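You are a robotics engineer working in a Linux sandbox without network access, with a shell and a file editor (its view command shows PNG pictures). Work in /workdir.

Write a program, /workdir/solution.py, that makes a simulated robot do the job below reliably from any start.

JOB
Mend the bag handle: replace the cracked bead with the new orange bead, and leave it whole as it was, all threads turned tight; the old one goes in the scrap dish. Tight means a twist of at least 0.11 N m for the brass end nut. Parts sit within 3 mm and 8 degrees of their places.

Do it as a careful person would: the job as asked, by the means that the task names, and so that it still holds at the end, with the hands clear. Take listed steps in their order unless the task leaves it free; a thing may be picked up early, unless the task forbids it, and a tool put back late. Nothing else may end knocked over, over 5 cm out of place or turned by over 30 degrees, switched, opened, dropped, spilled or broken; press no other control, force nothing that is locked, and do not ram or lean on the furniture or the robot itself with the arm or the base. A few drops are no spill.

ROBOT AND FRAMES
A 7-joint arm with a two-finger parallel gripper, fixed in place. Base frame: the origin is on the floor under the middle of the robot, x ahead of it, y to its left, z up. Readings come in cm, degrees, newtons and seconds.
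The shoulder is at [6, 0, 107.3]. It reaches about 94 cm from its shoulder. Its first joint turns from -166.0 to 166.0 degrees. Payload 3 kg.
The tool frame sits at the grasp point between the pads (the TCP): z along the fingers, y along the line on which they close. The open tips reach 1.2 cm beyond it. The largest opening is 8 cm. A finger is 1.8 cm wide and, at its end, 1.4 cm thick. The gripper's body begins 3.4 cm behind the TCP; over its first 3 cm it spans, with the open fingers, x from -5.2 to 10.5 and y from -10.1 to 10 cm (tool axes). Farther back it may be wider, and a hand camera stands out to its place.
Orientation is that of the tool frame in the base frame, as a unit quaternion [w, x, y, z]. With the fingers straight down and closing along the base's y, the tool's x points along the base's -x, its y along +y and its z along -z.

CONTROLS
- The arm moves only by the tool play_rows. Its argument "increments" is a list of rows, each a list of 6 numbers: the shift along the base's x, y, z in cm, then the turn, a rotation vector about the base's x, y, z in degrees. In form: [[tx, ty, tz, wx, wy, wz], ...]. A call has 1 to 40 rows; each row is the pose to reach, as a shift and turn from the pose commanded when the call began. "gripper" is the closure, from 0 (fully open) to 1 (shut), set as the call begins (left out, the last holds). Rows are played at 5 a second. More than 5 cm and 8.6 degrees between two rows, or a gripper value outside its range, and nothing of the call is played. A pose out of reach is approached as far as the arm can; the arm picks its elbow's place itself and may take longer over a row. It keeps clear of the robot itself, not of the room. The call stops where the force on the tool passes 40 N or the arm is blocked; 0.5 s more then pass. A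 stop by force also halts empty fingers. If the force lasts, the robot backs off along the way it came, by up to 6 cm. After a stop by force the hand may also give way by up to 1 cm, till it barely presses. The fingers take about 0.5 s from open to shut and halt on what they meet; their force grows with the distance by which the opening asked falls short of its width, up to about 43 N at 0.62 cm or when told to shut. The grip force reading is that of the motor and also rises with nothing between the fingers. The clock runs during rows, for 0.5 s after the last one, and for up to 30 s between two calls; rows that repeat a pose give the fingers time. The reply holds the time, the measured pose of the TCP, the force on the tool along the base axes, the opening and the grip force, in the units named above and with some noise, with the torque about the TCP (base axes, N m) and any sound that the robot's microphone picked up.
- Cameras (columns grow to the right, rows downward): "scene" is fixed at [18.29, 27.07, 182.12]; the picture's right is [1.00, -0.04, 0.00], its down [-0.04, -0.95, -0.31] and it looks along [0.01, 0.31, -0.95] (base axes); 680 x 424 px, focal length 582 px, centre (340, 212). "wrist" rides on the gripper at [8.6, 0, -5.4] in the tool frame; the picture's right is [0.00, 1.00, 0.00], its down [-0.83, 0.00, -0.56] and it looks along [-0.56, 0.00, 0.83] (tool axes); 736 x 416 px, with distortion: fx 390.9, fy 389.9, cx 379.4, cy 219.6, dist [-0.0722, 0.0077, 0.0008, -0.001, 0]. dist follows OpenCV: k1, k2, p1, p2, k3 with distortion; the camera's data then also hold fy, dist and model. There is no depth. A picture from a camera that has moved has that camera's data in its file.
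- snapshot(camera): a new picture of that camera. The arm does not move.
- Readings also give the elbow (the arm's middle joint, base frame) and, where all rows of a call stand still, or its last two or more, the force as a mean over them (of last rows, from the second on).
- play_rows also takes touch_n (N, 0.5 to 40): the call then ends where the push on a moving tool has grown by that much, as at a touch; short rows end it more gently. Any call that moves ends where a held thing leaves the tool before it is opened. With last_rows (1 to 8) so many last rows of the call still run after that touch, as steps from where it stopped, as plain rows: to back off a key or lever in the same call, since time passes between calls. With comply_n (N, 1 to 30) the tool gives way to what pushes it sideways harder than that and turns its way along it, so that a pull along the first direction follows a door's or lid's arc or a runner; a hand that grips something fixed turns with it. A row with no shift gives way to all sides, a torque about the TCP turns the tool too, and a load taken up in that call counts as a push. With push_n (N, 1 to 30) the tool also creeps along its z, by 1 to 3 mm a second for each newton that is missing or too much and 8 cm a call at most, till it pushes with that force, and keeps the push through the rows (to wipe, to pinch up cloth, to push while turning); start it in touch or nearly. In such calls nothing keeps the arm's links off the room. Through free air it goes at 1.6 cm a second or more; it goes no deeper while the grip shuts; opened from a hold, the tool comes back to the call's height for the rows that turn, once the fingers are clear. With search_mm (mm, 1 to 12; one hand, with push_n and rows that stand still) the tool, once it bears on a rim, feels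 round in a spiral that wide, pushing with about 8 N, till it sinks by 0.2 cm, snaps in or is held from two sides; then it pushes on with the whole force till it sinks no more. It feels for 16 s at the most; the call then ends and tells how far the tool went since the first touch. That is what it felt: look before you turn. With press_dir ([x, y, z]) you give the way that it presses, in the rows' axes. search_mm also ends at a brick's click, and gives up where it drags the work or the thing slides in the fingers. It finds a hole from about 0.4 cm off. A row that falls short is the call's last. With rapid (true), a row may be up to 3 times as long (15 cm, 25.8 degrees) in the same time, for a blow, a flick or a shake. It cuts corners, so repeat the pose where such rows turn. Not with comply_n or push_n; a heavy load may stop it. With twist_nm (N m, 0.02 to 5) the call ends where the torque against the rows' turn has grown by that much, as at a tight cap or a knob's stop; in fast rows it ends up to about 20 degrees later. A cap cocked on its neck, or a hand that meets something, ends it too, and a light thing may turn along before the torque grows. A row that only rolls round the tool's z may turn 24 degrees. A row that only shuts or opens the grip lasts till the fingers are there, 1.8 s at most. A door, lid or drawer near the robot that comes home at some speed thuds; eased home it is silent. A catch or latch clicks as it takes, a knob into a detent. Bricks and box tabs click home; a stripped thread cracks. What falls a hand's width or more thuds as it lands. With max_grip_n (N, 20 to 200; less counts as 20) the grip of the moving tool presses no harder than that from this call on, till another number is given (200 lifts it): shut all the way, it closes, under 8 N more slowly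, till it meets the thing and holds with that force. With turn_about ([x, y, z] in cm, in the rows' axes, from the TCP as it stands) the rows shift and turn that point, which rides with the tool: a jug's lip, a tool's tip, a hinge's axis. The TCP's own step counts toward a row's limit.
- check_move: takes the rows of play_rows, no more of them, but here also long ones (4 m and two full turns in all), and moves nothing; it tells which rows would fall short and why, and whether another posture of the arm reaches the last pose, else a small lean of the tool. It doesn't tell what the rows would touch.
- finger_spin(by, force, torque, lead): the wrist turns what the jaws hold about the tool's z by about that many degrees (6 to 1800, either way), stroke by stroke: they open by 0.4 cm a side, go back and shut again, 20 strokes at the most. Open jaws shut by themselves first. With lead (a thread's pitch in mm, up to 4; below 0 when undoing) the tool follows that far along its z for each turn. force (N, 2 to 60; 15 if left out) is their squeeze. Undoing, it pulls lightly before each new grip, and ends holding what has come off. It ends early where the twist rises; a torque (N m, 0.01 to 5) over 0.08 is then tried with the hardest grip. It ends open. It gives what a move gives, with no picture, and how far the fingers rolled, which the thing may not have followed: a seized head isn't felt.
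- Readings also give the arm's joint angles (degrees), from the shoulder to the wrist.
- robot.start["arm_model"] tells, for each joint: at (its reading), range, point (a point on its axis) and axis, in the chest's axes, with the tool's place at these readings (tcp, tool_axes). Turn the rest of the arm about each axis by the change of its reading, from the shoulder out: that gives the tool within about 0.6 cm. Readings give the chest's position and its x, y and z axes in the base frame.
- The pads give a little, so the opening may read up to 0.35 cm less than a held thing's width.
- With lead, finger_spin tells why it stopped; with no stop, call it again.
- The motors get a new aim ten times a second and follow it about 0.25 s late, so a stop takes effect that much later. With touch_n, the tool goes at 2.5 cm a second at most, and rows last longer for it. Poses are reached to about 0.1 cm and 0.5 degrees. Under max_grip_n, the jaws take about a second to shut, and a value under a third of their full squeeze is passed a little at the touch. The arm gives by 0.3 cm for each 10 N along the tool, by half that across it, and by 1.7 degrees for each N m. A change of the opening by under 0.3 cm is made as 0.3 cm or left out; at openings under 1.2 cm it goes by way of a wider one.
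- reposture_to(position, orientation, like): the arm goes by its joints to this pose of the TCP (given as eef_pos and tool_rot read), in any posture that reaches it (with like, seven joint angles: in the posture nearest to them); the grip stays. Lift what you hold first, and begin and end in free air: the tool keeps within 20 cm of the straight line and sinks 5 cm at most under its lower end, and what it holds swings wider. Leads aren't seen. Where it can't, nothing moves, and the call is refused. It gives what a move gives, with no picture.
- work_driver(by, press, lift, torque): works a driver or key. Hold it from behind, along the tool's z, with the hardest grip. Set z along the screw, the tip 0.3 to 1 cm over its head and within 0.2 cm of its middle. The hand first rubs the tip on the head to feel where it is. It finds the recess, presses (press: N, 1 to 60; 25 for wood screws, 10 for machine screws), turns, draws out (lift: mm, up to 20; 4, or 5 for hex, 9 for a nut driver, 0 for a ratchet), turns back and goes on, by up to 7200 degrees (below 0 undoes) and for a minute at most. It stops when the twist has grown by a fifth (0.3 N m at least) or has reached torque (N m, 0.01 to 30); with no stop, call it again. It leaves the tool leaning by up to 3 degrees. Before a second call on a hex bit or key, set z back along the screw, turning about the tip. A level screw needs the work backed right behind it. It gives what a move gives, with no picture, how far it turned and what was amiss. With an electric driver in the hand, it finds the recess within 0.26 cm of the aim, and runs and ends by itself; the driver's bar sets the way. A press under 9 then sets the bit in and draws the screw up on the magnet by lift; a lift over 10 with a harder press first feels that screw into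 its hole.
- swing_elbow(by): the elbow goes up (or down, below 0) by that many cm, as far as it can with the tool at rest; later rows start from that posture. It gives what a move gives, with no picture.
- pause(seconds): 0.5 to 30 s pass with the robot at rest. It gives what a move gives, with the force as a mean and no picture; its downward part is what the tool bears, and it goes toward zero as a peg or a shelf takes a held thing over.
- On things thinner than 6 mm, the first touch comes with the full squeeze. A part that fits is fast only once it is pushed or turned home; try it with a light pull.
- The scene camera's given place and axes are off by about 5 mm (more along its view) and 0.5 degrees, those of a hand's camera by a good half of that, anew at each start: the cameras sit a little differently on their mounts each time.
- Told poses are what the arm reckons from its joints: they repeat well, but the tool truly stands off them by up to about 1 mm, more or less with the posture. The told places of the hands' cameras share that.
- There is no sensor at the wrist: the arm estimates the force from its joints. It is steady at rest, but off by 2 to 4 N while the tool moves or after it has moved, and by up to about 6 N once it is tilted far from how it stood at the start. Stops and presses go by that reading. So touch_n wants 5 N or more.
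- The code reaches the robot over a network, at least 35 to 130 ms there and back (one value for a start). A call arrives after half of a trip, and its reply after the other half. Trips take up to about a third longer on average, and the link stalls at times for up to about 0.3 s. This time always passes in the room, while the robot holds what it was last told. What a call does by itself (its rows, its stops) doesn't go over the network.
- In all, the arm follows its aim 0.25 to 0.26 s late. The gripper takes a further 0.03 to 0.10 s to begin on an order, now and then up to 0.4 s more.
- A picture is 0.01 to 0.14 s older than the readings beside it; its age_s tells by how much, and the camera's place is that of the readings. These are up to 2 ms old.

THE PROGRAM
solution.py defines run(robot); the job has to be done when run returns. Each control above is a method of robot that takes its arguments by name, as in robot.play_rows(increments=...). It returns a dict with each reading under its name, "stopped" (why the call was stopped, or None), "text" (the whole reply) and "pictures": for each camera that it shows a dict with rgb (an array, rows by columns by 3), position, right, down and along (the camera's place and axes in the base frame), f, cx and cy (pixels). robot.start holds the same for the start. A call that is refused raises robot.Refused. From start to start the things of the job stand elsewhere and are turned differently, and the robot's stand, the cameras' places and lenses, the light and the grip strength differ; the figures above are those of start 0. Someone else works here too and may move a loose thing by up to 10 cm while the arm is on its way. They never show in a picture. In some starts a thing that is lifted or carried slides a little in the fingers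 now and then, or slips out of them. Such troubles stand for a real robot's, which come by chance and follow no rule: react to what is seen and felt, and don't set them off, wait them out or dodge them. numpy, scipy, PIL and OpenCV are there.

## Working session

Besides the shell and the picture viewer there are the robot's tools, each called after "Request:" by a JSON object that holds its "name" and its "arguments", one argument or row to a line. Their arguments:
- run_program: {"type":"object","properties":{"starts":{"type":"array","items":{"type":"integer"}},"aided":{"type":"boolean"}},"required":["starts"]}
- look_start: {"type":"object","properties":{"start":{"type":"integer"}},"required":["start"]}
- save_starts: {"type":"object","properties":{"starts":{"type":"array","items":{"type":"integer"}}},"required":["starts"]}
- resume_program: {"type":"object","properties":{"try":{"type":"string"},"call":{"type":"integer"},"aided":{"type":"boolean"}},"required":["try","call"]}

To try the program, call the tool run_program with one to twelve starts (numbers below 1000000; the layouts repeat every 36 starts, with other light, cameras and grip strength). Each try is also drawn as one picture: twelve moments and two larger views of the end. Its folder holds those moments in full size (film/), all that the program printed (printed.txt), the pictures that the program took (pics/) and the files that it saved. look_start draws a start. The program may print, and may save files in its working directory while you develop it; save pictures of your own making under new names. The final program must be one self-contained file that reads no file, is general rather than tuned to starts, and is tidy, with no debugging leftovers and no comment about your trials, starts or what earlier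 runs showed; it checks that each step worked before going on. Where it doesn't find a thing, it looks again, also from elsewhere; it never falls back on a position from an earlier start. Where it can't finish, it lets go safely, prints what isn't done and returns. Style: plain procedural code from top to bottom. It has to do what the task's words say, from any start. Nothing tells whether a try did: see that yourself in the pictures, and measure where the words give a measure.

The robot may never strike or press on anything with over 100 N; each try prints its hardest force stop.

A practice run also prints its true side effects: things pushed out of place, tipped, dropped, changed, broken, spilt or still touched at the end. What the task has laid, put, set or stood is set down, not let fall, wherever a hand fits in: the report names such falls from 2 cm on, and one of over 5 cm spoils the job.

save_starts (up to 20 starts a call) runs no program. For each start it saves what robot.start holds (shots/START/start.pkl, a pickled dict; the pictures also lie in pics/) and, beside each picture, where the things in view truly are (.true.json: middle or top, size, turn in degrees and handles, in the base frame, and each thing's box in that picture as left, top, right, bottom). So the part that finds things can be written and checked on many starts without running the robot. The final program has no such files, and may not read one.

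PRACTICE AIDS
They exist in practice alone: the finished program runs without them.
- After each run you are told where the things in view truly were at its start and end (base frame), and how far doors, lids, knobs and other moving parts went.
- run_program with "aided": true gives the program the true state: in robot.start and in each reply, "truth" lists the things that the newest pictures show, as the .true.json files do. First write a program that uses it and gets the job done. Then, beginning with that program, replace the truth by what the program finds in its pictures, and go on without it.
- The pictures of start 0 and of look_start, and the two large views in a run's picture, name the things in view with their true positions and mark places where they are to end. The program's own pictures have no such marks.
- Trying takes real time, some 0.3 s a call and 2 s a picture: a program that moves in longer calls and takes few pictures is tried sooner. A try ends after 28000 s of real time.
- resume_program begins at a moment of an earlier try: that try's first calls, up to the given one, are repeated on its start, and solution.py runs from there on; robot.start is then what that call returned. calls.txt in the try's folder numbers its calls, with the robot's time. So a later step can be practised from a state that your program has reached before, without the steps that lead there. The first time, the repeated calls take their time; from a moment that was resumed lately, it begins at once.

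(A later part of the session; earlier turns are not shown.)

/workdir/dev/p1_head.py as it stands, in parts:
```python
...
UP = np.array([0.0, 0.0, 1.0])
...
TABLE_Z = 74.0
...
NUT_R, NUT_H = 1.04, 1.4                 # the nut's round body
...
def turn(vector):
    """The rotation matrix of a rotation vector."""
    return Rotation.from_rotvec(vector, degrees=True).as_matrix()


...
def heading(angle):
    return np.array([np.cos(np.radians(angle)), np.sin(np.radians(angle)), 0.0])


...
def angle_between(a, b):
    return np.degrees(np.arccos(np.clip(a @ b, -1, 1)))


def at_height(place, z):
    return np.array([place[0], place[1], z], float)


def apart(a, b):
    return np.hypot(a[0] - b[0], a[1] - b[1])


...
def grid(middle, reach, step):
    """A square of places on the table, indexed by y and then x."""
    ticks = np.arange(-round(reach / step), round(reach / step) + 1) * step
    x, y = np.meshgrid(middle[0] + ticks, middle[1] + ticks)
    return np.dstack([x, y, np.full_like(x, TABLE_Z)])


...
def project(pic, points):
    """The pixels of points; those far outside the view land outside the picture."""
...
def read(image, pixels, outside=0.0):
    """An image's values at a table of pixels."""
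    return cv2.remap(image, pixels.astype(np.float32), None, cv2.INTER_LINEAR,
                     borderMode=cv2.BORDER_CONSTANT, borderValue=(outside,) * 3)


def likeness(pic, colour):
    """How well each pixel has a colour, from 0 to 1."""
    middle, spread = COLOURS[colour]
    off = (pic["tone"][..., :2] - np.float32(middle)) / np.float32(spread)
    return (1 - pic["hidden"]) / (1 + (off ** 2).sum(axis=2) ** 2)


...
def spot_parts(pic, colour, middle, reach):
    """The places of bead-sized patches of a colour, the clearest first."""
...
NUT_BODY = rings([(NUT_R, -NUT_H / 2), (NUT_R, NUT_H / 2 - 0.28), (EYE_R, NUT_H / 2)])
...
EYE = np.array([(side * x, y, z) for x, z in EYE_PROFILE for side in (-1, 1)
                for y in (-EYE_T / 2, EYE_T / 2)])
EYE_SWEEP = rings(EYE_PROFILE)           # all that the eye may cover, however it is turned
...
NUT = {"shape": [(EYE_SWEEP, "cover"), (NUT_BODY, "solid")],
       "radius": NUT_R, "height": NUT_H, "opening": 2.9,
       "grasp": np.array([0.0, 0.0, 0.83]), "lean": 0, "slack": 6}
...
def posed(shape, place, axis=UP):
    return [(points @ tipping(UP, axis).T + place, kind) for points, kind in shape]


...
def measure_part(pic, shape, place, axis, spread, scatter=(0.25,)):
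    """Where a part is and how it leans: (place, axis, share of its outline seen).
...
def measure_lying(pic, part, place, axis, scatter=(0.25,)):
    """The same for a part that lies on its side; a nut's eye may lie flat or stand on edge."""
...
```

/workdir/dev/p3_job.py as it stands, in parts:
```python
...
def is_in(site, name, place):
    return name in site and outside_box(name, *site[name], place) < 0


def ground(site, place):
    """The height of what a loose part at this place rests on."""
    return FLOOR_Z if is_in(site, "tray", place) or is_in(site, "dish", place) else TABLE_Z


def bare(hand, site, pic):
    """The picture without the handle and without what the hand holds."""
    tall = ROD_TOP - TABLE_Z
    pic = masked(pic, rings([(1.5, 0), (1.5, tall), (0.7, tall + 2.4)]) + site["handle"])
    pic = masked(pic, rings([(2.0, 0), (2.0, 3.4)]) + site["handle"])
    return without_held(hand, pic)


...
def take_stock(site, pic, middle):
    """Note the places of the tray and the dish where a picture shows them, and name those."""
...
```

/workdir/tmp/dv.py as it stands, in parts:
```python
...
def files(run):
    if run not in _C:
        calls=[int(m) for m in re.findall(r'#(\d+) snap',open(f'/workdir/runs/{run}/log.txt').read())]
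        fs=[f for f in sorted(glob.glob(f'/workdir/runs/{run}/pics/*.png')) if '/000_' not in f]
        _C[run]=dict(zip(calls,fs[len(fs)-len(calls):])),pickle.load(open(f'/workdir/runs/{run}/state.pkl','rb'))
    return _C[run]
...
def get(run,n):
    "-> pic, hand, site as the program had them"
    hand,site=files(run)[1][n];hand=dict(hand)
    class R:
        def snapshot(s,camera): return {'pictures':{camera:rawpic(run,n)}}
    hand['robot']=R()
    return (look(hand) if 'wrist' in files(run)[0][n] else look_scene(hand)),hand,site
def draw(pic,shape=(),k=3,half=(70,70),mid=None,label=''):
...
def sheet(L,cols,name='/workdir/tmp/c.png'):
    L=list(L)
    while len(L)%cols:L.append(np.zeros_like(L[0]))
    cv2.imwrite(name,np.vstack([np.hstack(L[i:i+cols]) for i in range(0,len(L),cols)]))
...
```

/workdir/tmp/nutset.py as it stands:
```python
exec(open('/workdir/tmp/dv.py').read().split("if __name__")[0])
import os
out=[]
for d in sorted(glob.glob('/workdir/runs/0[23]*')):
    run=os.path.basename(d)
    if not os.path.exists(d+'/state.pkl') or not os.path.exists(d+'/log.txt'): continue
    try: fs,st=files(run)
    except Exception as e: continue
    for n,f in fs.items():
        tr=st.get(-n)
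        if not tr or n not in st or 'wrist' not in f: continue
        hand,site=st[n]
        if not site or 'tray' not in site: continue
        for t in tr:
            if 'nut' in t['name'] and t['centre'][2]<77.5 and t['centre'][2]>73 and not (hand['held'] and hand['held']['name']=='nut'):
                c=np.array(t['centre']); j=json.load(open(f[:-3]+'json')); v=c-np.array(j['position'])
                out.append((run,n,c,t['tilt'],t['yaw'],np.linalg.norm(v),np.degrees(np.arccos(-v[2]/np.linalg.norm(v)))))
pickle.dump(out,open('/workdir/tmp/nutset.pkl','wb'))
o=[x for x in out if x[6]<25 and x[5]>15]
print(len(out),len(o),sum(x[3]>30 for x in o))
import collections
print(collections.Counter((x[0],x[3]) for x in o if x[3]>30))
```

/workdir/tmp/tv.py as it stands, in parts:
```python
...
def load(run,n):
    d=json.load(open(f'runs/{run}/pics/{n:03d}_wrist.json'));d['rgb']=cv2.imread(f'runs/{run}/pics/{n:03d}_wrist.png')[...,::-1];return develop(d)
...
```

Request:
{"name": "run_program", "arguments": {
  "starts": [48,84,93,57,45,50,67,70],
  "aided": true
}}

```text
start 48: the program ran to its end; ended at 709 s after 222 calls; force stops 0; side effects: none; picture: runs/038_start48/film.png
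truly, at the start (base frame, cm): cream bead middle [40.5, 65.0, 78.3], turned 0.0 degrees; green bead middle [40.5, 65.0, 80.5], turned 0.0 degrees; orange bead middle [8.0, 58.5, 75.6], turned 0.0 degrees; green bead middle [40.5, 65.0, 84.9], turned 0.0 degrees; cream bead middle [40.5, 65.0, 87.1], turned 0.0 degrees; handle rod middle [40.5, 65.0, 81.7], turned 0.0 degrees; brass end nut middle [40.5, 65.0, 89.8], turned 0.0 degrees; cracked bead middle [40.5, 65.0, 82.7], turned 0.0 degrees; scrap dish top [32.2, 73.5, 74.5], turned 75.0 degrees
truly, at the end (base frame, cm): cream bead middle [40.5, 65.0, 78.3], turned -1.0 degrees; green bead middle [40.5, 65.0, 80.5], turned -1.0 degrees; orange bead middle [40.5, 65.0, 82.7], turned -138.0 degrees; green bead middle [40.5, 65.0, 84.9], turned -5.0 degrees; cream bead middle [40.5, 65.0, 87.1], turned -10.0 degrees; handle rod middle [40.5, 65.0, 81.7], turned 0.0 degrees; brass end nut middle [40.5, 65.0, 89.8], turned -180.0 degrees; cracked bead middle [32.2, 73.8, 75.6], turned -26.0 degrees; scrap dish top [32.3, 73.9, 74.5], turned 77.0 degrees; scrap dish middle [32.3, 73.9, 75.3], turned 77.0 degrees; bead tray middle [12.5, 57.5, 74.5], turned 0.0 degrees; repair slip middle [49.5, 88.0, 74.0], turned 7.0 degrees; bag handle leaflet middle [3.5, 101.2, 87.3], turned 1.0 degrees; clutch bag middle [46.4, 100.6, 81.6], turned -12.0 degrees
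FAULT orange thread; #116 Setback in threading the orange bead: the part slipped out of the fingers.
The handle is mended, its nut is tight and the cracked bead is in the scrap dish.

start 84: the program ran to its end; ended at 816 s after 265 calls; force stops 0; side effects: none; picture: runs/038_start84/film.png
truly, at the start (base frame, cm): cream bead middle [40.5, 65.0, 78.3], turned 0.0 degrees; green bead middle [40.5, 65.0, 80.5], turned 0.0 degrees; orange bead middle [8.0, 58.5, 75.6], turned 0.0 degrees; green bead middle [40.5, 65.0, 84.9], turned 0.0 degrees; cream bead middle [40.5, 65.0, 87.1], turned 0.0 degrees; brass end nut middle [40.5, 65.0, 89.8], turned 0.0 degrees; cracked bead middle [40.5, 65.0, 82.7], turned 0.0 degrees; scrap dish top [32.2, 73.5, 74.5], turned 75.0 degrees
truly, at the end (base frame, cm): cream bead middle [40.5, 65.0, 78.3], turned 0.0 degrees; green bead middle [40.5, 65.0, 80.5], turned 0.0 degrees; orange bead middle [40.5, 65.0, 82.7], turned -126.0 degrees; green bead middle [40.5, 65.0, 84.9], turned -12.0 degrees; cream bead middle [40.5, 65.0, 87.1], turned 0.0 degrees; handle rod middle [40.5, 65.0, 81.7], turned 0.0 degrees; brass end nut middle [40.5, 65.0, 89.8], turned 0.0 degrees; cracked bead middle [32.1, 73.7, 75.6], turned -25.0 degrees; scrap dish top [32.3, 73.8, 74.5], turned 77.0 degrees; scrap dish middle [32.3, 73.8, 75.3], turned 77.0 degrees; bead tray middle [12.5, 57.6, 74.5], turned 0.0 degrees; repair slip middle [49.5, 88.0, 74.0], turned 7.0 degrees; bag handle leaflet middle [3.5, 101.2, 87.3], turned 1.0 degrees; clutch bag middle [46.4, 100.6, 81.6], turned -12.0 degrees
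FAULT orange thread; #116 Setback in threading the orange bead: the part slipped out of the fingers.
#135 Setback in threading the orange bead: the orange part needs a new grip.
#156 Setback in threading the orange bead: the orange part needs a new grip.
The handle is mended, its nut is tight and the cracked bead is in the scrap dish.

start 93: the program ran to its end; ended at 683 s after 219 calls; force stops 0; side effects: none; picture: runs/038_start93/film.png
truly, at the start (base frame, cm): cream bead middle [35.5, 65.0, 78.3], turned 0.0 degrees; green bead middle [35.5, 65.0, 80.5], turned 0.0 degrees; orange bead middle [3.0, 58.5, 75.6], turned 0.0 degrees; green bead middle [35.5, 65.0, 84.9], turned 0.0 degrees; cream bead middle [35.5, 65.0, 87.1], turned 0.0 degrees; handle rod middle [35.5, 65.0, 81.7], turned 0.0 degrees; brass end nut middle [35.5, 65.0, 89.8], turned 0.0 degrees; cracked bead middle [35.5, 65.0, 82.7], turned 0.0 degrees; scrap dish top [21.4, 72.0, 74.5], turned -169.0 degrees
truly, at the end (base frame, cm): cream bead middle [35.5, 65.0, 78.3], turned 0.0 degrees; green bead middle [35.5, 65.0, 80.5], turned 0.0 degrees; orange bead middle [35.5, 65.0, 82.7], turned -28.0 degrees; green bead middle [35.5, 65.0, 84.9], turned 0.0 degrees; cream bead middle [35.5, 65.0, 87.1], turned -9.0 degrees; handle rod middle [35.5, 65.0, 81.7], turned 0.0 degrees; brass end nut middle [35.5, 65.0, 89.8], turned -174.0 degrees; cracked bead middle [21.2, 72.0, 75.6], turned 5.0 degrees; scrap dish top [21.4, 72.3, 74.5], turned -167.0 degrees; scrap dish middle [21.4, 72.3, 75.3], turned -167.0 degrees; bead tray middle [7.5, 57.5, 74.5], turned 0.0 degrees; bag handle leaflet middle [-8.2, 95.1, 87.3], turned -17.0 degrees; repair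 slip middle [44.5, 88.0, 74.0], turned 7.0 degrees
FAULT cracked scrap find_box; #91 Setback in scrapping the cracked bead: the part slipped out of the fingers.
The handle is mended, its nut is tight and the cracked bead is in the scrap dish.

start 57: the program ran to its end; ended at 526 s after 196 calls; force stops 0; side effects: handle bead old was dropped, not set down; picture: runs/038_start57/film.png
truly, at the start (base frame, cm): cream bead middle [35.5, 65.0, 78.3], turned 0.0 degrees; green bead middle [35.5, 65.0, 80.5], turned 0.0 degrees; orange bead middle [3.0, 58.5, 75.6], turned 0.0 degrees; green bead middle [35.5, 65.0, 84.9], turned 0.0 degrees; cream bead middle [35.5, 65.0, 87.1], turned 0.0 degrees; handle rod middle [35.5, 65.0, 81.7], turned 0.0 degrees; brass end nut middle [35.5, 65.0, 89.8], turned 0.0 degrees; cracked bead middle [35.5, 65.0, 82.7], turned 0.0 degrees; scrap dish top [21.4, 72.0, 74.5], turned -169.0 degrees; bead tray middle [7.5, 57.5, 74.5], turned 0.0 degrees
truly, at the end (base frame, cm): cream bead middle [35.5, 65.0, 78.3], turned 0.0 degrees; green bead middle [35.5, 65.0, 80.5], turned 0.0 degrees; orange bead middle [3.0, 58.5, 75.6], turned 0.0 degrees; green bead middle [7.3, 59.9, 75.6], turned 35.0 degrees; cream bead middle [7.2, 54.6, 75.6], turned 52.0 degrees; handle rod middle [35.5, 65.0, 81.7], turned 0.0 degrees; brass end nut middle [12.3, 55.3, 76.1], turned -164.0 degrees; cracked bead middle [8.7, 57.4, 75.7], turned 82.0 degrees; scrap dish top [21.4, 72.1, 74.5], turned -169.0 degrees; bead tray middle [7.5, 57.5, 74.5], turned 0.0 degrees
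#91 Setback in scrapping the cracked bead: the part sticks on the rod.
FAULT cracked scrap find_box; #101 Setback in scrapping the cracked bead: the part slipped out of the fingers.
#110 Setback in scrapping the cracked bead: the hand cannot get to the place.
#124 Setback in scrapping the cracked bead: the cracked part was not found.
#132 Setback in scrapping the cracked bead: the hand cannot get to the place.
#146 Setback in scrapping the cracked bead: the cracked part was not found.
#154 Setback in scrapping the cracked bead: the hand cannot get to the place.
#168 Setback in scrapping the cracked bead: the cracked part was not found.
#176 Setback in scrapping the cracked bead: the hand cannot get to the place.
#190 Setback in scrapping the cracked bead: the cracked part was not found.
Not done: scrapping the cracked bead, threading the orange bead, threading the green bead, threading the cream bead, screwing the nut tight, checking the scrap dish.

start 45: the program ran to its end; ended at 719 s after 230 calls; force stops 0; side effects: none; picture: runs/038_start45/film.png
truly, at the start (base frame, cm): cream bead middle [45.5, 65.0, 78.3], turned 0.0 degrees; green bead middle [45.5, 65.0, 80.5], turned 0.0 degrees; orange bead middle [13.0, 58.5, 75.6], turned 0.0 degrees; green bead middle [45.5, 65.0, 84.9], turned 0.0 degrees; cream bead middle [45.5, 65.0, 87.1], turned 0.0 degrees; handle rod middle [45.5, 65.0, 81.7], turned 0.0 degrees; brass end nut middle [45.5, 65.0, 89.8], turned 0.0 degrees; cracked bead middle [45.5, 65.0, 82.7], turned 0.0 degrees; scrap dish top [12.5, 72.5, 74.5], turned 0.0 degrees
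truly, at the end (base frame, cm): cream bead middle [45.5, 65.0, 87.1], turned 0.0 degrees; handle rod middle [45.5, 65.0, 81.7], turned 0.0 degrees; brass end nut middle [45.5, 65.0, 89.8], turned -177.0 degrees; cracked bead middle [12.5, 72.0, 75.6], turned 27.0 degrees; scrap dish top [12.5, 72.5, 74.5], turned 0.0 degrees; scrap dish middle [12.5, 72.5, 75.3], turned 0.0 degrees; bead tray middle [17.5, 57.5, 74.5], turned 0.0 degrees; bag handle leaflet middle [11.6, 95.0, 87.3], turned 20.0 degrees
FAULT green thread; #141 Setback in threading the green bead: the part slipped out of the fingers.
The handle is mended, its nut is tight and the cracked bead is in the scrap dish.

start 50: the program ran to its end; ended at 717 s after 218 calls; force stops 0; side effects: none; picture: runs/038_start50/film.png
truly, at the start (base frame, cm): cream bead middle [35.5, 65.0, 78.3], turned 0.0 degrees; green bead middle [35.5, 65.0, 80.5], turned 0.0 degrees; green bead middle [35.5, 65.0, 84.9], turned 0.0 degrees; cream bead middle [35.5, 65.0, 87.1], turned 0.0 degrees; handle rod middle [35.5, 65.0, 81.7], turned 0.0 degrees; brass end nut middle [35.5, 65.0, 89.8], turned 0.0 degrees; cracked bead middle [35.5, 65.0, 82.7], turned 0.0 degrees; scrap dish top [2.5, 72.5, 74.5], turned 0.0 degrees; bead tray middle [7.5, 57.5, 74.5], turned 0.0 degrees
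truly, at the end (base frame, cm): cream bead middle [35.5, 65.0, 78.3], turned 0.0 degrees; green bead middle [35.5, 65.0, 80.5], turned 0.0 degrees; orange bead middle [35.5, 65.0, 82.7], turned -7.0 degrees; green bead middle [35.5, 65.0, 84.9], turned -7.0 degrees; cream bead middle [35.5, 65.0, 87.1], turned -5.0 degrees; handle rod middle [35.5, 65.0, 81.7], turned 0.0 degrees; brass end nut middle [35.5, 65.0, 89.8], turned 0.0 degrees; cracked bead middle [2.3, 72.3, 75.6], turned 20.0 degrees; scrap dish top [2.5, 72.6, 74.5], turned 0.0 degrees; scrap dish middle [2.5, 72.6, 75.3], turned 0.0 degrees; bag handle leaflet middle [-1.0, 89.8, 87.3], turned -3.0 degrees; bead tray middle [7.5, 57.5, 74.5], turned 0.0 degrees
FAULT nut park find_box; #39 Setback in taking the nut off: the part slipped out of the fingers.
The handle is mended, its nut is tight and the cracked bead is in the scrap dish.

start 67: the program ran to its end; ended at 574 s after 195 calls; force stops 0; side effects: none; picture: runs/038_start67/film.png
truly, at the start (base frame, cm): cream bead middle [50.5, 60.0, 78.3], turned 0.0 degrees; green bead middle [50.5, 60.0, 80.5], turned 0.0 degrees; orange bead middle [18.0, 53.5, 75.6], turned 0.0 degrees; green bead middle [50.5, 60.0, 84.9], turned 0.0 degrees; cream bead middle [50.5, 60.0, 87.1], turned 0.0 degrees; handle rod middle [50.5, 60.0, 81.7], turned 0.0 degrees; brass end nut middle [50.5, 60.0, 89.8], turned 0.0 degrees; cracked bead middle [50.5, 60.0, 82.7], turned 0.0 degrees; scrap dish top [17.5, 67.5, 74.5], turned 0.0 degrees; bead tray middle [22.5, 52.5, 74.5], turned 0.0 degrees; scrap dish middle [17.5, 67.5, 75.3], turned 0.0 degrees; bag handle leaflet middle [8.7, 92.5, 87.3], turned 1.0 degrees
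truly, at the end (base frame, cm): green bead middle [50.5, 60.0, 80.5], turned 0.0 degrees; orange bead middle [18.0, 53.5, 75.6], turned 0.0 degrees; green bead middle [50.5, 60.0, 84.9], turned 0.0 degrees; cream bead middle [50.5, 60.0, 87.1], turned 1.0 degrees; brass end nut middle [39.4, 57.2, 75.0], turned 136.0 degrees; cracked bead middle [50.5, 60.0, 82.7], turned 0.0 degrees; scrap dish top [17.5, 67.5, 74.5], turned 0.0 degrees; bead tray middle [22.5, 52.5, 74.5], turned 0.0 degrees
#40 Setback in taking the nut off: the part slipped out of the fingers.
#57 Setback in taking the nut off: the nut part is no longer where it was.
#73 Setback in taking the nut off: the nut part was not found.
#92 Setback in taking the nut off: the nut part was not found.
#107 Setback in taking the nut off: the nut part is no longer where it was.
#123 Setback in taking the nut off: the nut part was not found.
#142 Setback in taking the nut off: the nut part was not found.
#161 Setback in taking the nut off: the nut part was not found.
#178 Setback in taking the nut off: the nut part is no longer where it was.
#194 Setback in taking the nut off: the nut part was not found.
Not done: taking the nut off, taking the cream bead off, taking the green bead off, scrapping the cracked bead, threading the orange bead, threading the green bead, threading the cream bead, screwing the nut tight, checking the scrap dish.

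start 70: the program ran to its end; ended at 485 s after 181 calls; force stops 0; side effects: none; picture: runs/038_start70/film.png
truly, at the start (base frame, cm): cream bead middle [45.5, 60.0, 78.3], turned 0.0 degrees; green bead middle [45.5, 60.0, 80.5], turned 0.0 degrees; orange bead middle [13.0, 53.5, 75.6], turned 0.0 degrees; green bead middle [45.5, 60.0, 84.9], turned 0.0 degrees; cream bead middle [45.5, 60.0, 87.1], turned 0.0 degrees; handle rod middle [45.5, 60.0, 81.7], turned 0.0 degrees; brass end nut middle [45.5, 60.0, 89.8], turned 0.0 degrees; cracked bead middle [45.5, 60.0, 82.7], turned 0.0 degrees; scrap dish top [35.3, 55.0, 74.5], turned -16.0 degrees; bead tray middle [17.5, 52.5, 74.5], turned 0.0 degrees; scrap dish middle [35.3, 55.0, 75.3], turned -16.0 degrees
truly, at the end (base frame, cm): cream bead middle [45.5, 60.0, 78.3], turned 0.0 degrees; green bead middle [45.5, 60.0, 80.5], turned 0.0 degrees; orange bead middle [13.0, 53.5, 75.6], turned 0.0 degrees; green bead middle [36.7, 61.1, 75.2], turned 152.0 degrees; cream bead middle [17.4, 54.9, 75.6], turned 36.0 degrees; handle rod middle [45.5, 60.0, 81.7], turned 0.0 degrees; cracked bead middle [45.5, 60.0, 82.7], turned 0.0 degrees; scrap dish middle [35.2, 55.1, 75.3], turned -16.0 degrees; bead tray middle [17.5, 52.5, 74.5], turned 0.0 degrees; bag handle leaflet middle [15.7, 87.7, 87.3], turned -4.0 degrees; repair slip middle [54.5, 83.0, 74.0], turned 7.0 degrees; clutch bag middle [51.4, 95.6, 81.6], turned -12.0 degrees
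FAULT green park find_box; #74 Setback in taking the green bead off: the part slipped out of the fingers.
#87 Setback in taking the green bead off: the fingers met something beside the green part.
#100 Setback in taking the green bead off: the green part was not found.
#110 Setback in taking the green bead off: the fingers met something beside the green part.
#124 Setback in taking the green bead off: the green part was not found.
#133 Setback in taking the green bead off: the fingers met something beside the green part.
#146 Setback in taking the green bead off: the green part was not found.
#155 Setback in taking the green bead off: the fingers met something beside the green part.
#168 Setback in taking the green bead off: the green part was not found.
#177 Setback in taking the green bead off: the fingers met something beside the green part.
Not done: taking the green bead off, scrapping the cracked bead, threading the orange bead, threading the green bead, threading the cream bead, screwing the nut tight, checking the scrap dish.
```

```bash
cd /workdir && awk '/#40 /{p=1} /#110 /{p=0} p' runs/038_start67/log.txt | grep -E "snap|resting_pose|spot_parts|see_again|SETBACK pick|roomiest" | sed -E 's/(orang|green|cream|crack)\[[^ ]* ?//g' | cut -c1-190 | head -70; python3 tmp/dv.py 038_start67 47 49 57 61
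```

```text
    #42 snap wrist brass[39.4,57.2,75.0]/90/136.0 
      #46 snap wrist brass[39.4,57.2,75.0]/90/136.0 
      = spot_parts nut [35.13 50.83 74.  ] 2 -> []
      = spot_parts nut [35.13 50.83 74.  ] 20 -> [[38.53 56.03 75.5 ]]
      = resting_pose nut [38.53 56.03 75.5 ] -> [[38.94 56.49 74.7 ], [-0.  0.  1.], 0.58]
      #48 snap wrist brass[39.4,57.2,75.0]/90/136.0 
      = spot_parts nut [38.94 56.49 74.  ] 2 -> [[38.74 56.29 75.5 ]]
      = resting_pose nut [38.74 56.29 75.5 ] -> [[39.61 55.42 75.04], [-0.76  0.65 -0.09], 0.42]
      = spot_parts nut [38.94 56.49 74.  ] 20 -> [[38.74 56.29 75.5 ]]
      = resting_pose nut [38.74 56.29 75.5 ] -> [[39.61 55.42 75.04], [-0.76  0.65 -0.09], 0.42]
      #50 snap wrist brass[39.4,57.2,75.0]/90/136.0 
      = spot_parts nut [19.74 66.6  74.  ] 30 -> [[26.74 89.6  75.5 ], [39.34 57.   75.5 ], [18.14 96.2  75.5 ]]
      = resting_pose nut [39.34 57.   75.5 ] -> [[38.96 56.31 75.04], [0.62 0.78 0.08], 0.59]
      #52 snap wrist brass[39.4,57.2,75.0]/90/136.0 
      = spot_parts nut [38.96 56.31 74.  ] 2 -> [[38.76 56.31 75.5 ]]
      = resting_pose nut [38.76 56.31 75.5 ] -> [[38.98 56.43 74.7 ], [-0. -0.  1.], 0.54]
    = roomiest  -> [[38.98 56.43 75.53], R(-120,0.0)]
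    #57 snap wrist brass[39.4,57.2,75.0]/90/136.0 
    SETBACK pick_up the nut part is no longer where it was
    #60 snap wrist brass[39.4,57.2,75.0]/90/136.0 
      #64 snap wrist brass[39.4,57.2,75.0]/90/136.0 
      = spot_parts nut [38.98 56.43 74.  ] 2 -> [[38.78 56.23 75.5 ]]
      = spot_parts nut [38.98 56.43 74.  ] 20 -> [[38.78 56.23 75.5 ]]
      #66 snap wrist brass[39.4,57.2,75.0]/90/136.0 
      = spot_parts nut [19.74 66.6  74.  ] 30 -> [[26.74 89.6  75.5 ], [39.14 56.8  75.5 ], [18.14 96.2  75.5 ]]
      #68 snap wrist brass[39.4,57.2,75.0]/90/136.0 
      = spot_parts nut [46.6  54.55 74.  ] 30 -> [[39.   56.35 75.5 ]]
      #70 snap wrist brass[39.4,57.2,75.0]/90/136.0 
      = spot_parts nut [-9.69 66.16 74.  ] 30 -> []
      #73 snap wrist brass[39.4,57.2,75.0]/90/136.0 
      = spot_parts nut [65.85 32.28 74.  ] 30 -> []
    SETBACK pick_up the nut part was not found
    #75 snap wrist brass[39.4,57.2,75.0]/90/136.0 
      #79 snap wrist brass[39.4,57.2,75.0]/90/136.0 
      = spot_parts nut [38.98 56.43 74.  ] 2 -> [[38.78 56.23 75.5 ]]
      = resting_pose nut [38.78 56.23 75.5 ] -> [[38.71 56.79 75.04], [ 0.42 -0.91 -0.02], 0.46]
      = spot_parts nut [38.98 56.43 74.  ] 20 -> [[38.78 56.23 75.5 ]]
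      = resting_pose nut [38.78 56.23 75.5 ] -> [[38.71 56.79 75.04], [ 0.42 -0.91 -0.02], 0.46]
      #81 snap wrist brass[39.4,57.2,75.0]/90/136.0 
      = spot_parts nut [19.74 66.6  74.  ] 30 -> [[26.74 89.6  75.5 ], [39.34 56.8  75.5 ], [18.14 96.2  75.5 ]]
      = resting_pose nut [39.34 56.8  75.5 ] -> [[38.96 56.29 75.04], [0.63 0.77 0.08], 0.59]
      #83 snap wrist brass[39.4,57.2,75.0]/90/136.0 
      = spot_parts nut [38.96 56.29 74.  ] 2 -> [[38.76 56.29 75.5 ]]
      = resting_pose nut [38.76 56.29 75.5 ] -> [[39.65 55.38 75.04], [-0.6   0.8  -0.02], 0.44]
      = spot_parts nut [38.96 56.29 74.  ] 20 -> [[38.76 56.29 75.5 ]]
      = resting_pose nut [38.76 56.29 75.5 ] -> [[39.65 55.38 75.04], [-0.6   0.8  -0.02], 0.44]
      #85 snap wrist brass[39.4,57.2,75.0]/90/136.0 
      = spot_parts nut [46.6  54.55 74.  ] 30 -> [[39.   56.35 75.5 ]]
      = resting_pose nut [39.   56.35 75.5 ] -> [[38.74 56.63 75.04], [ 0.51 -0.86  0.01], 0.65]
      #87 snap wrist brass[39.4,57.2,75.0]/90/136.0 
      = spot_parts nut [38.74 56.63 74.  ] 2 -> [[38.74 56.23 75.5 ]]
      = resting_pose nut [38.74 56.23 75.5 ] -> [[38.69 56.84 75.04], [ 0.41 -0.91  0.02], 0.48]
      = spot_parts nut [38.74 56.63 74.  ] 20 -> [[38.74 56.23 75.5 ]]
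      = resting_pose nut [38.74 56.23 75.5 ] -> [[38.69 56.84 75.04], [ 0.41 -0.91  0.02], 0.48]
      #89 snap wrist brass[39.4,57.2,75.0]/90/136.0 
      = spot_parts nut [-9.69 66.16 74.  ] 30 -> []
      #92 snap wrist brass[39.4,57.2,75.0]/90/136.0 
      = spot_parts nut [65.85 32.28 74.  ] 30 -> []
    SETBACK pick_up the nut part was not found
    #94 snap wrist brass[39.4,57.2,75.0]/90/136.0 
      #98 snap wrist brass[39.4,57.2,75.0]/90/136.0 
      = spot_parts nut [38.74 56.63 74.  ] 2 -> [[38.74 56.23 75.5 ]]
      = resting_pose nut [38.74 56.23 75.5 ] -> [[38.57 56.65 75.04], [ 0.51 -0.86  0.01], 0.45]
      = spot_parts nut [38.74 56.63 74.  ] 20 -> [[38.74 56.23 75.5 ]]
      = resting_pose nut [38.74 56.23 75.5 ] -> [[38.57 56.65 75.04], [ 0.51 -0.86  0.01], 0.45]
      #100 snap wrist brass[39.4,57.2,75.0]/90/136.0 
      = spot_parts nut [19.74 66.6  74.  ] 30 -> [[26.74 89.6  75.5 ], [39.14 56.8  75.5 ], [18.14 96.2  75.5 ]]
      = resting_pose nut [39.14 56.8  75.5 ] -> [[38.94 56.3  75.04], [0.62 0.77 0.1 ], 0.58]
      #102 snap wrist brass[39.4,57.2,75.0]/90/136.0 
      = spot_parts nut [38.94 56.3  74.  ] 2 -> [[38.74 56.3  75.5 ]]Traceback (most recent call last):
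  File "/workdir/tmp/dv.py", line 37, in <module>
    run=sys.argv[1];ns=[int(a) for a in sys.argv[2:]];sheet([full(run,n,.8 if len(ns)>4 else 1) for n in ns],2 if len(ns)<=4 else 3)
                                                             ~~~~^^^^^^^^^^^^^^^^^^^^^^^^^^^^^^
  File "/workdir/tmp/dv.py", line 31, in full
    im=cv2.resize(cv2.imread(files(run)[0][n]),(int(736*k),int(416*k)),interpolation=cv2.INTER_AREA);cv2.putText(im,f'{run[4:]} #{n}',(3,14),0,.45,(0,255,255),1);return im
                             ~~~~~~~~~~~~~^^^
KeyError: 47
```

```bash
cd /workdir && cat > tmp/t3.py <<'E'
exec(open('/workdir/tmp/dv.py').read().split("if __name__")[0])
ims=[]
for run,ns,c in (('038_start67',(46,48,50,52,57,85),(39.2,56.9,75)),('036_start62',(62,72,104),None),('036_start41',(52,102,110),None)):
    for n in ns:
        pic,hand,site=get(run,n)
        if c is None or run!='038_start67': c=[t['centre'] for t in files(run)[1][-n] if 'nut' in t['name']][0]
        mid=project(pic,np.array(c))
        a=draw(pic,(),3,(45,45),mid,f'{run[4:]} {n}')
        lk=dict(pic,rgb=np.dstack([255*likeness(pic,'nut'),255*likeness(pic,'nut'),255*likeness(pic,'wood')]))
        ims.append(np.vstack([a,draw(lk,(),3,(45,45),mid)]))
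sheet(ims,6)
E
python3 tmp/t3.py
```

```text
(no output)
```

View /workdir/tmp/c.png

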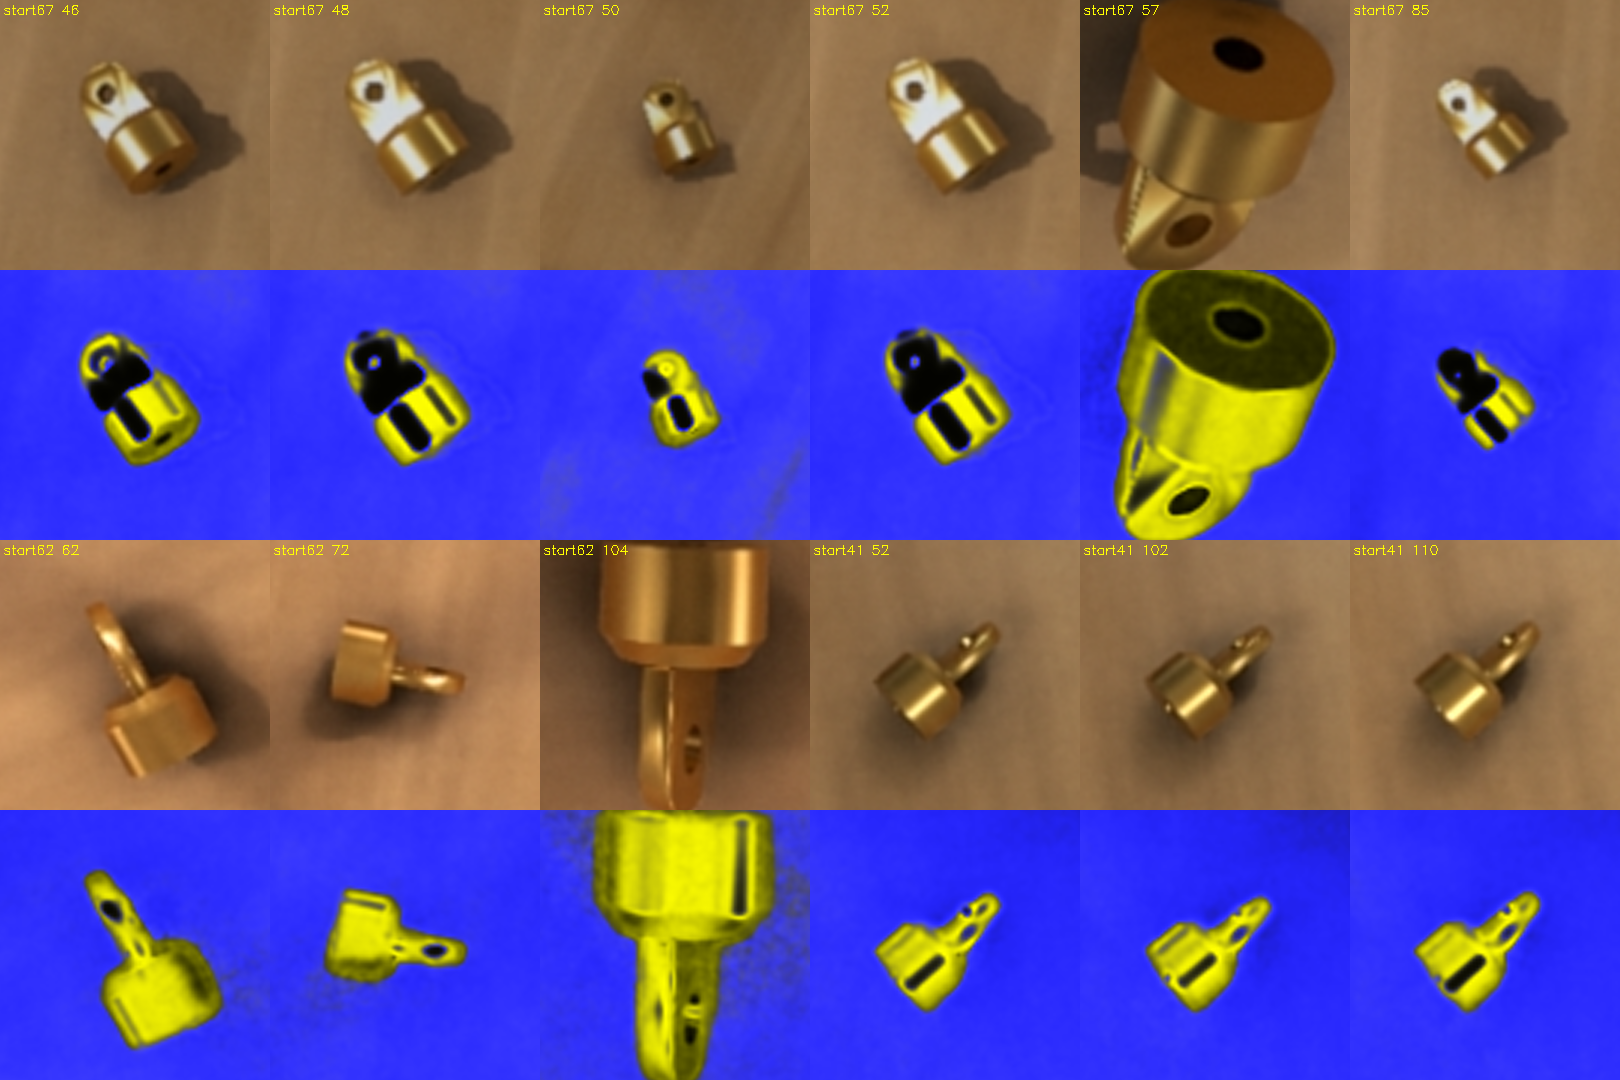

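```bash
cd /workdir && python3 tmp/nutset.py | head -1 && cat > tmp/nut5.py <<'E'
exec(open('/workdir/tmp/dv.py').read().split("if __name__")[0])
from multiprocessing import Pool
cv2.setNumThreads(1)
S=[x for x in pickle.load(open('/workdir/tmp/nutset.pkl','rb')) if x[6]<40]
ly=[x for x in S if x[3]>30]; stn=[x for x in S if x[3]<=30 and x[5]>15]
seen=set(); L=[]
for x in ly:
    k=(x[0],round(x[5]/2),round(x[6]/5),tuple(np.round(x[2])))
    if k not in seen: seen.add(k); L.append(x)
L+=stn[::max(1,len(stn)//40)]
def overlay(pic, colour, shape, spot, step=.1):
    cells = grid(spot, 4.4, step) + UP * (spot[2] - TABLE_Z)
    like = likeness(pic, colour)
    tone=read(pic['tone'],project(pic,cells))[...,2]
    seen = 1 - 2 * read(like + pic['hidden'], project(pic, cells), 1.0)
    seen[tone>np.median(tone)+.4]=1
    mask = np.zeros((61, 61), np.float32)
    for points, _ in shape:
        rays = points + spot - pic["place"]
        flat = pic["place"] + rays * (spot[2] - pic["place"][2]) / rays[:, 2:] - spot
        cv2.fillConvexPoly(mask, cv2.convexHull(np.round(flat[:, :2] / step + 30).astype(np.int32)), 1)
    ring=cv2.dilate(mask,np.ones((11,11)))-mask
    score = cv2.matchTemplate(seen, mask/mask.sum()-ring/ring.sum(), cv2.TM_CCORR)/2
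    i,j=np.unravel_index(score.argmax(),score.shape)
    return cells[i+30,j+30],score[i,j]
def job(x):
    run,n,c,tilt,yaw,dist,ang=x
    pic,hand,site=get(run,n); pic=bare(hand,site,pic); take_stock(site,pic,c)
    sp=spot_parts(pic,'nut',c,2.0)
    if not sp: return None
    spot=sp[0]; floor=ground(site,spot); part=NUT
    col='grey' if is_in(site,'tray',spot) else 'red' if is_in(site,'dish',spot) else 'wood'
    st=measure_part(pic, part["shape"], at_height(spot, floor + part["height"] / 2), UP,(1, 0.02, 0.1), (0.3, 0.6))
    so=max(overlay(pic,col,[(NUT_BODY,0),(EYE@turn(UP*a).T,0)],at_height(spot,floor+.7))[1] for a in range(0,180,30))
    C=[]
    for a in range(0,360,15):
        for eye in (EYE_SWEEP,EYE@turn(UP*a).T):
            shape=[(NUT_BODY,'solid'),(eye,'solid')]
            p,s=overlay(pic,col,posed(shape,0,heading(a)),at_height(spot,floor+NUT_R)); C.append((s,p,heading(a),shape))
    s,p,w,shape=max(C,key=lambda c:c[0])
    f=measure_lying(pic,NUT,p,w,())
    return x,col,st,so,(p,w,s),f
if __name__=='__main__':
    print(len(L))
    with Pool(2) as p: R=[r for r in p.map(job,L,1) if r]
    pickle.dump(R,open('/workdir/tmp/nut5.pkl','wb'))
    for x,col,st,so,ov,f in R:
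        e=lambda q: apart(q[0]+.95*q[1],x[2])
        print(x[0][:3],x[0][9:],x[1],x[3],col[0],'d%.0f a%.0f'%x[5:7],'st %.2f so %.2f | lo %.2f e%.1f | fit %.2f e%.1f da%.0f'%(st[2],so,ov[2],e(ov),f[2],e(f),angle_between(ov[1],f[1]*(1,1,0)/np.linalg.norm(f[1][:2]))))
E
time python3 tmp/nut5.py
```

```text
1398 591 160
142
026 13 84 106 g d34 a30 st 0.47 so 0.62 | lo 0.75 e0.2 | fit 0.70 e0.1 da1
026 13 88 106 g d18 a31 st 0.39 so 0.55 | lo 0.76 e0.2 | fit 0.71 e0.1 da2
026 13 98 106 g d43 a21 st 0.54 so 0.62 | lo 0.82 e0.1 | fit 0.67 e0.2 da0
026 13 100 106 g d41 a15 st 0.70 so 0.70 | lo 0.86 e0.3 | fit 0.70 e0.3 da1
026 13 106 106 g d33 a26 st 0.49 so 0.63 | lo 0.77 e0.2 | fit 0.90 e0.2 da6
026 13 108 106 g d38 a39 st 0.51 so 0.54 | lo 0.70 e0.2 | fit 0.69 e0.1 da1
026 13 110 106 g d30 a11 st 0.57 so 0.66 | lo 0.87 e0.1 | fit 0.63 e0.1 da4
026 13 112 106 g d30 a17 st 0.46 so 0.65 | lo 0.85 e0.3 | fit 0.73 e0.2 da6
026 16 83 106 g d30 a16 st 0.52 so 0.67 | lo 0.88 e0.2 | fit 0.80 e0.2 da0
026 16 87 106 g d16 a7 st 0.29 so 0.70 | lo 0.90 e0.1 | fit 0.52 e0.2 da4
026 16 99 106 g d40 a9 st 0.38 so 0.67 | lo 0.89 e0.2 | fit 0.81 e0.2 da2
026 16 103 106 g d51 a39 st 0.65 so 0.58 | lo 0.85 e0.3 | fit 0.56 e0.2 da8
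026 16 109 106 g d34 a32 st 0.61 so 0.63 | lo 0.85 e0.1 | fit 0.73 e0.1 da4
026 16 111 106 g d30 a12 st 0.45 so 0.69 | lo 0.92 e0.2 | fit 0.79 e0.2 da1
026 17 82 106 w d33 a27 st 0.46 so 0.52 | lo 0.48 e1.9 | fit 0.56 e1.8 da1
026 17 108 106 w d32 a23 st 0.46 so 0.65 | lo 0.81 e0.1 | fit 0.74 e0.1 da10
026 17 110 106 w d31 a13 st 0.47 so 0.68 | lo 0.82 e0.1 | fit 0.51 e0.2 da2
026 18 82 90 w d37 a37 st 0.53 so 0.59 | lo 0.81 e0.3 | fit 0.70 e0.2 da2
026 18 91 90 w d45 a26 st 0.67 so 0.60 | lo 0.80 e0.2 | fit 0.82 e0.2 da3
026 18 93 90 w d40 a5 st 0.62 so 0.68 | lo 0.84 e0.1 | fit 0.80 e0.3 da8
028 15 41 106 w d27 a27 st 0.44 so 0.52 | lo 0.56 e0.6 | fit 0.36 e0.7 da1
028 15 45 106 w d30 a9 st 0.59 so 0.69 | lo 0.85 e0.2 | fit 0.56 e0.1 da4
028 15 47 106 w d31 a13 st 0.50 so 0.68 | lo 0.83 e0.2 | fit 0.72 e0.1 da3
028 20 186 81 g d30 a16 st 0.59 so 0.71 | lo 0.65 e0.2 | fit 0.68 e0.2 da0
028 20 190 81 g d15 a10 st 0.42 so 0.81 | lo 0.71 e0.2 | fit 0.49 e0.2 da0
035 41 42 90 w d25 a17 st 0.63 so 0.60 | lo 0.67 e0.4 | fit 0.51 e0.5 da2
035 41 46 90 w d34 a29 st 0.68 so 0.47 | lo 0.66 e0.1 | fit 0.64 e0.1 da3
035 41 48 90 w d30 a11 st 0.58 so 0.68 | lo 0.87 e0.2 | fit 0.63 e0.2 da1
035 41 62 90 w d42 a18 st 0.57 so 0.66 | lo 0.83 e0.1 | fit 0.68 e0.3 da3
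036 41 50 90 w d49 a35 st 0.40 so 0.63 | lo 0.63 e1.8 | fit 0.40 e1.8 da5
036 41 52 90 w d30 a12 st 0.42 so 0.73 | lo 0.82 e0.1 | fit 0.67 e0.2 da0
036 41 68 90 w d42 a18 st 0.51 so 0.74 | lo 0.79 e0.1 | fit 0.56 e0.2 da0
036 41 102 90 w d31 a14 st 0.46 so 0.72 | lo 0.82 e0.1 | fit 0.74 e0.2 da1
036 62 46 106 w d46 a29 st 0.49 so 0.53 | lo 0.69 e0.2 | fit 0.72 e0.1 da4
036 62 48 106 w d30 a10 st 0.54 so 0.67 | lo 0.85 e0.1 | fit 0.69 e0.1 da0
036 62 53 106 w d13 a38 st 0.52 so 0.76 | lo 0.84 e0.1 | fit 0.66 e0.2 da3
036 62 62 90 w d26 a20 st 0.52 so 0.75 | lo 0.79 e0.0 | fit 0.52 e0.2 da1
036 62 70 90 w d42 a19 st 0.54 so 0.69 | lo 0.69 e0.2 | fit 0.58 e0.2 da5
036 62 72 90 w d30 a11 st 0.56 so 0.74 | lo 0.79 e0.0 | fit 0.73 e0.1 da2
036 62 104 90 w d15 a10 st 0.36 so 0.65 | lo 0.64 e0.1 | fit 0.57 e0.1 da0
036 77 46 106 w d37 a37 st 0.63 so 0.22 | lo 0.27 e0.4 | fit 0.58 e0.6 da4
036 77 50 106 w d45 a27 st 0.57 so 0.38 | lo 0.48 e0.3 | fit 0.61 e0.3 da2
036 77 52 106 w d30 a10 st 0.57 so 0.66 | lo 0.81 e0.1 | fit 0.49 e0.2 da5
036 77 68 106 w d41 a7 st 0.55 so 0.67 | lo 0.83 e0.1 | fit 0.73 e0.1 da4
037 44 195 90 w d32 a21 st 0.52 so 0.72 | lo 0.80 e0.2 | fit 0.59 e0.2 da0
037 44 197 90 w d51 a39 st 0.46 so 0.39 | lo 0.42 e0.3 | fit 0.63 e0.4 da4
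037 44 199 90 w d30 a13 st 0.48 so 0.72 | lo 0.82 e0.1 | fit 0.69 e0.3 da3
037 44 204 90 w d13 a38 st 0.47 so 0.70 | lo 0.84 e0.1 | fit 0.58 e0.1 da2
037 62 42 106 w d25 a9 st 0.48 so 0.77 | lo 0.64 e0.2 | fit 0.70 e0.1 da4
037 62 46 106 w d30 a8 st 0.58 so 0.66 | lo 0.80 e0.2 | fit 0.73 e0.2 da8
037 62 53 106 w d13 a39 st 0.39 so 0.71 | lo 0.76 e0.1 | fit 0.51 e0.1 da8
037 62 77 90 g d32 a25 st 0.44 so 0.72 | lo 0.86 e0.2 | fit 0.61 e0.2 da4
037 62 123 90 g d34 a30 st 0.51 so 0.73 | lo 0.83 e0.1 | fit 0.61 e0.1 da5
037 62 127 90 g d18 a33 st 0.36 so 0.61 | lo 0.83 e0.1 | fit 0.54 e0.1 da7
037 62 149 90 g d17 a25 st 0.52 so 0.75 | lo 0.86 e0.2 | fit 0.69 e0.1 da5
037 62 167 90 g d31 a22 st 0.56 so 0.66 | lo 0.84 e0.2 | fit 0.78 e0.1 da4
037 62 171 90 g d16 a17 st 0.36 so 0.67 | lo 0.86 e0.2 | fit 0.75 e0.1 da4
037 62 189 90 g d30 a13 st 0.48 so 0.61 | lo 0.84 e0.2 | fit 0.63 e0.2 da5
037 62 211 106 g d30 a11 st 0.56 so 0.71 | lo 0.92 e0.1 | fit 0.68 e0.1 da0
037 62 232 106 g d30 a11 st 0.63 so 0.70 | lo 0.90 e0.1 | fit 0.70 e0.1 da2
037 62 237 106 g d16 a11 st 0.32 so 0.71 | lo 0.87 e0.2 | fit 0.68 e0.2 da6
037 82 47 106 g d41 a13 st 0.62 so 0.71 | lo 0.89 e0.2 | fit 0.53 e0.2 da3
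037 82 49 106 g d30 a10 st 0.47 so 0.70 | lo 0.91 e0.2 | fit 0.69 e0.2 da1
037 82 54 106 g d16 a10 st 0.42 so 0.72 | lo 0.87 e0.3 | fit 0.62 e0.2 da1
037 93 42 90 w d25 a13 st 0.40 so 0.76 | lo 0.86 e0.1 | fit 0.63 e0.2 da1
037 93 46 90 w d31 a18 st 0.46 so 0.75 | lo 0.82 e0.1 | fit 0.64 e0.1 da2
037 93 48 90 w d50 a37 st 0.56 so 0.74 | lo 0.71 e0.3 | fit 0.67 e0.2 da4
037 93 50 90 w d30 a13 st 0.46 so 0.74 | lo 0.85 e0.1 | fit 0.74 e0.1 da1
037 93 54 90 w d14 a23 st 0.38 so 0.71 | lo 0.81 e0.1 | fit 0.59 e0.1 da0
037 93 77 96 g d31 a21 st 0.55 so 0.77 | lo 0.90 e0.1 | fit 0.58 e0.3 da2
037 93 117 96 g d43 a23 st 0.48 so 0.79 | lo 0.86 e0.1 | fit 0.82 e0.2 da1
038 50 42 106 w d25 a13 st 0.57 so 0.69 | lo 0.81 e0.3 | fit 0.77 e0.2 da6
038 50 46 106 w d30 a6 st 0.63 so 0.67 | lo 0.85 e0.2 | fit 0.68 e0.3 da5
038 50 51 106 w d16 a11 st 0.37 so 0.73 | lo 0.85 e0.3 | fit 0.58 e0.2 da1
038 67 46 90 w d32 a23 st 0.58 so 0.68 | lo 0.84 e0.2 | fit 0.70 e0.1 da1
038 67 48 90 w d30 a12 st 0.44 so 0.60 | lo 0.81 e0.2 | fit 0.65 e0.2 da2
038 67 50 90 w d48 a34 st 0.56 so 0.54 | lo 0.82 e0.3 | fit 0.54 e0.3 da1
038 67 68 90 w d40 a5 st 0.54 so 0.58 | lo 0.78 e0.3 | fit 0.72 e0.2 da4
038 67 87 90 w d30 a13 st 0.53 so 0.60 | lo 0.82 e0.2 | fit 0.69 e0.2 da2
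038 67 110 90 w d25 a18 st 0.57 so 0.39 | lo 0.34 e1.3 | fit 0.25 e1.1 da4
027 14 56 0 g d31 a22 st 0.89 so 0.88 | lo 0.72 e0.7 | fit 0.46 e0.8 da7
027 18 90 0 g d33 a30 st 0.88 so 0.92 | lo 0.77 e0.6 | fit 0.50 e0.6 da1
027 19 132 0 g d17 a28 st 0.74 so 0.93 | lo 0.81 e0.8 | fit 0.38 e0.7 da2
027 28 59 0 g d31 a21 st 0.77 so 0.93 | lo 0.80 e0.9 | fit 0.49 e1.0 da0
027 33 103 0 g d32 a28 st 0.78 so 0.89 | lo 0.75 e0.8 | fit 0.38 e1.0 da5
027 35 169 0 g d29 a12 st 0.82 so 0.93 | lo 0.74 e1.2 | fit 0.46 e1.2 da1
028 13 103 0 g d32 a28 st 0.77 so 0.93 | lo 0.78 e0.8 | fit 0.60 e0.9 da5
028 15 198 0 g d31 a21 st 0.77 so 0.92 | lo 0.75 e0.9 | fit 0.35 e0.9 da1
028 20 206 0 g d29 a11 st 0.76 so 0.93 | lo 0.73 e1.0 | fit 0.36 e1.1 da0
028 29 137 0 g d30 a20 st 0.77 so 0.91 | lo 0.75 e0.9 | fit 0.50 e0.9 da4
028 34 92 0 g d42 a21 st 0.69 so 0.90 | lo 0.77 e0.8 | fit 0.55 e1.0 da4
030 20 107 0 g d17 a29 st 0.81 so 0.91 | lo 0.82 e0.9 | fit 0.49 e0.8 da1
030 21 170 0 g d29 a12 st 0.75 so 0.93 | lo 0.75 e0.7 | fit 0.34 e0.8 da2
030 59 107 0 g d30 a16 st 0.84 so 0.74 | lo 0.67 e1.4 | fit 0.36 e1.1 da1
031 16 157 0 g d15 a17 st 0.68 so 0.94 | lo 0.79 e0.9 | fit 0.36 e1.0 da3
031 23 79 0 g d31 a21 st 0.75 so 0.93 | lo 0.77 e1.0 | fit 0.41 e1.1 da1
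031 24 121 0 g d16 a25 st 0.69 so 0.94 | lo 0.80 e0.8 | fit 0.36 e0.9 da0
031 25 176 0 g d29 a11 st 0.75 so 0.92 | lo 0.74 e0.8 | fit 0.38 e0.9 da1
031 30 104 0 g d34 a32 st 0.62 so 0.91 | lo 0.84 e0.9 | fit 0.46 e0.8 da4
031 32 112 0 g d32 a26 st 0.84 so 0.90 | lo 0.80 e1.0 | fit 0.61 e0.9 da3
034 108 170 0 g d29 a12 st 0.82 so 0.93 | lo 0.75 e0.9 | fit 0.45 e0.9 da1
035 40 109 0 g d34 a34 st 0.89 so 0.93 | lo 0.80 e0.7 | fit 0.60 e0.7 da4
035 43 149 0 g d31 a24 st 0.76 so 0.92 | lo 0.79 e0.9 | fit 0.50 e1.0 da1
035 66 173 0 g d17 a29 st 0.81 so 0.93 | lo 0.81 e0.6 | fit 0.52 e0.6 da1
036 65 123 0 g d17 a27 st 0.67 so 0.92 | lo 0.81 e0.8 | fit 0.37 e0.8 da2
036 71 125 0 g d17 a32 st 0.70 so 0.93 | lo 0.78 e0.8 | fit 0.34 e0.7 da0
037 53 106 0 g d33 a31 st 0.74 so 0.92 | lo 0.83 e0.7 | fit 0.52 e0.7 da1
037 82 145 0 g d30 a20 st 0.72 so 0.92 | lo 0.76 e0.9 | fit 0.50 e1.0 da3
038 48 58 0 g d31 a22 st 0.81 so 0.93 | lo 0.77 e0.7 | fit 0.51 e0.7 da0
038 50 186 0 g d29 a11 st 0.86 so 0.91 | lo 0.75 e1.0 | fit 0.48 e1.0 da4
038 70 93 0 g d42 a21 st 0.78 so 0.91 | lo 0.77 e0.7 | fit 0.54 e0.9 da2
038 84 58 0 g d31 a22 st 0.81 so 0.83 | lo 0.71 e0.9 | fit 0.55 e1.0 da0
038 84 168 0 g d32 a28 st 0.85 so 0.84 | lo 0.72 e0.7 | fit 0.59 e0.7 da7
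real	0m58.097s
user	1m53.185s
sys	0m0.732s
```

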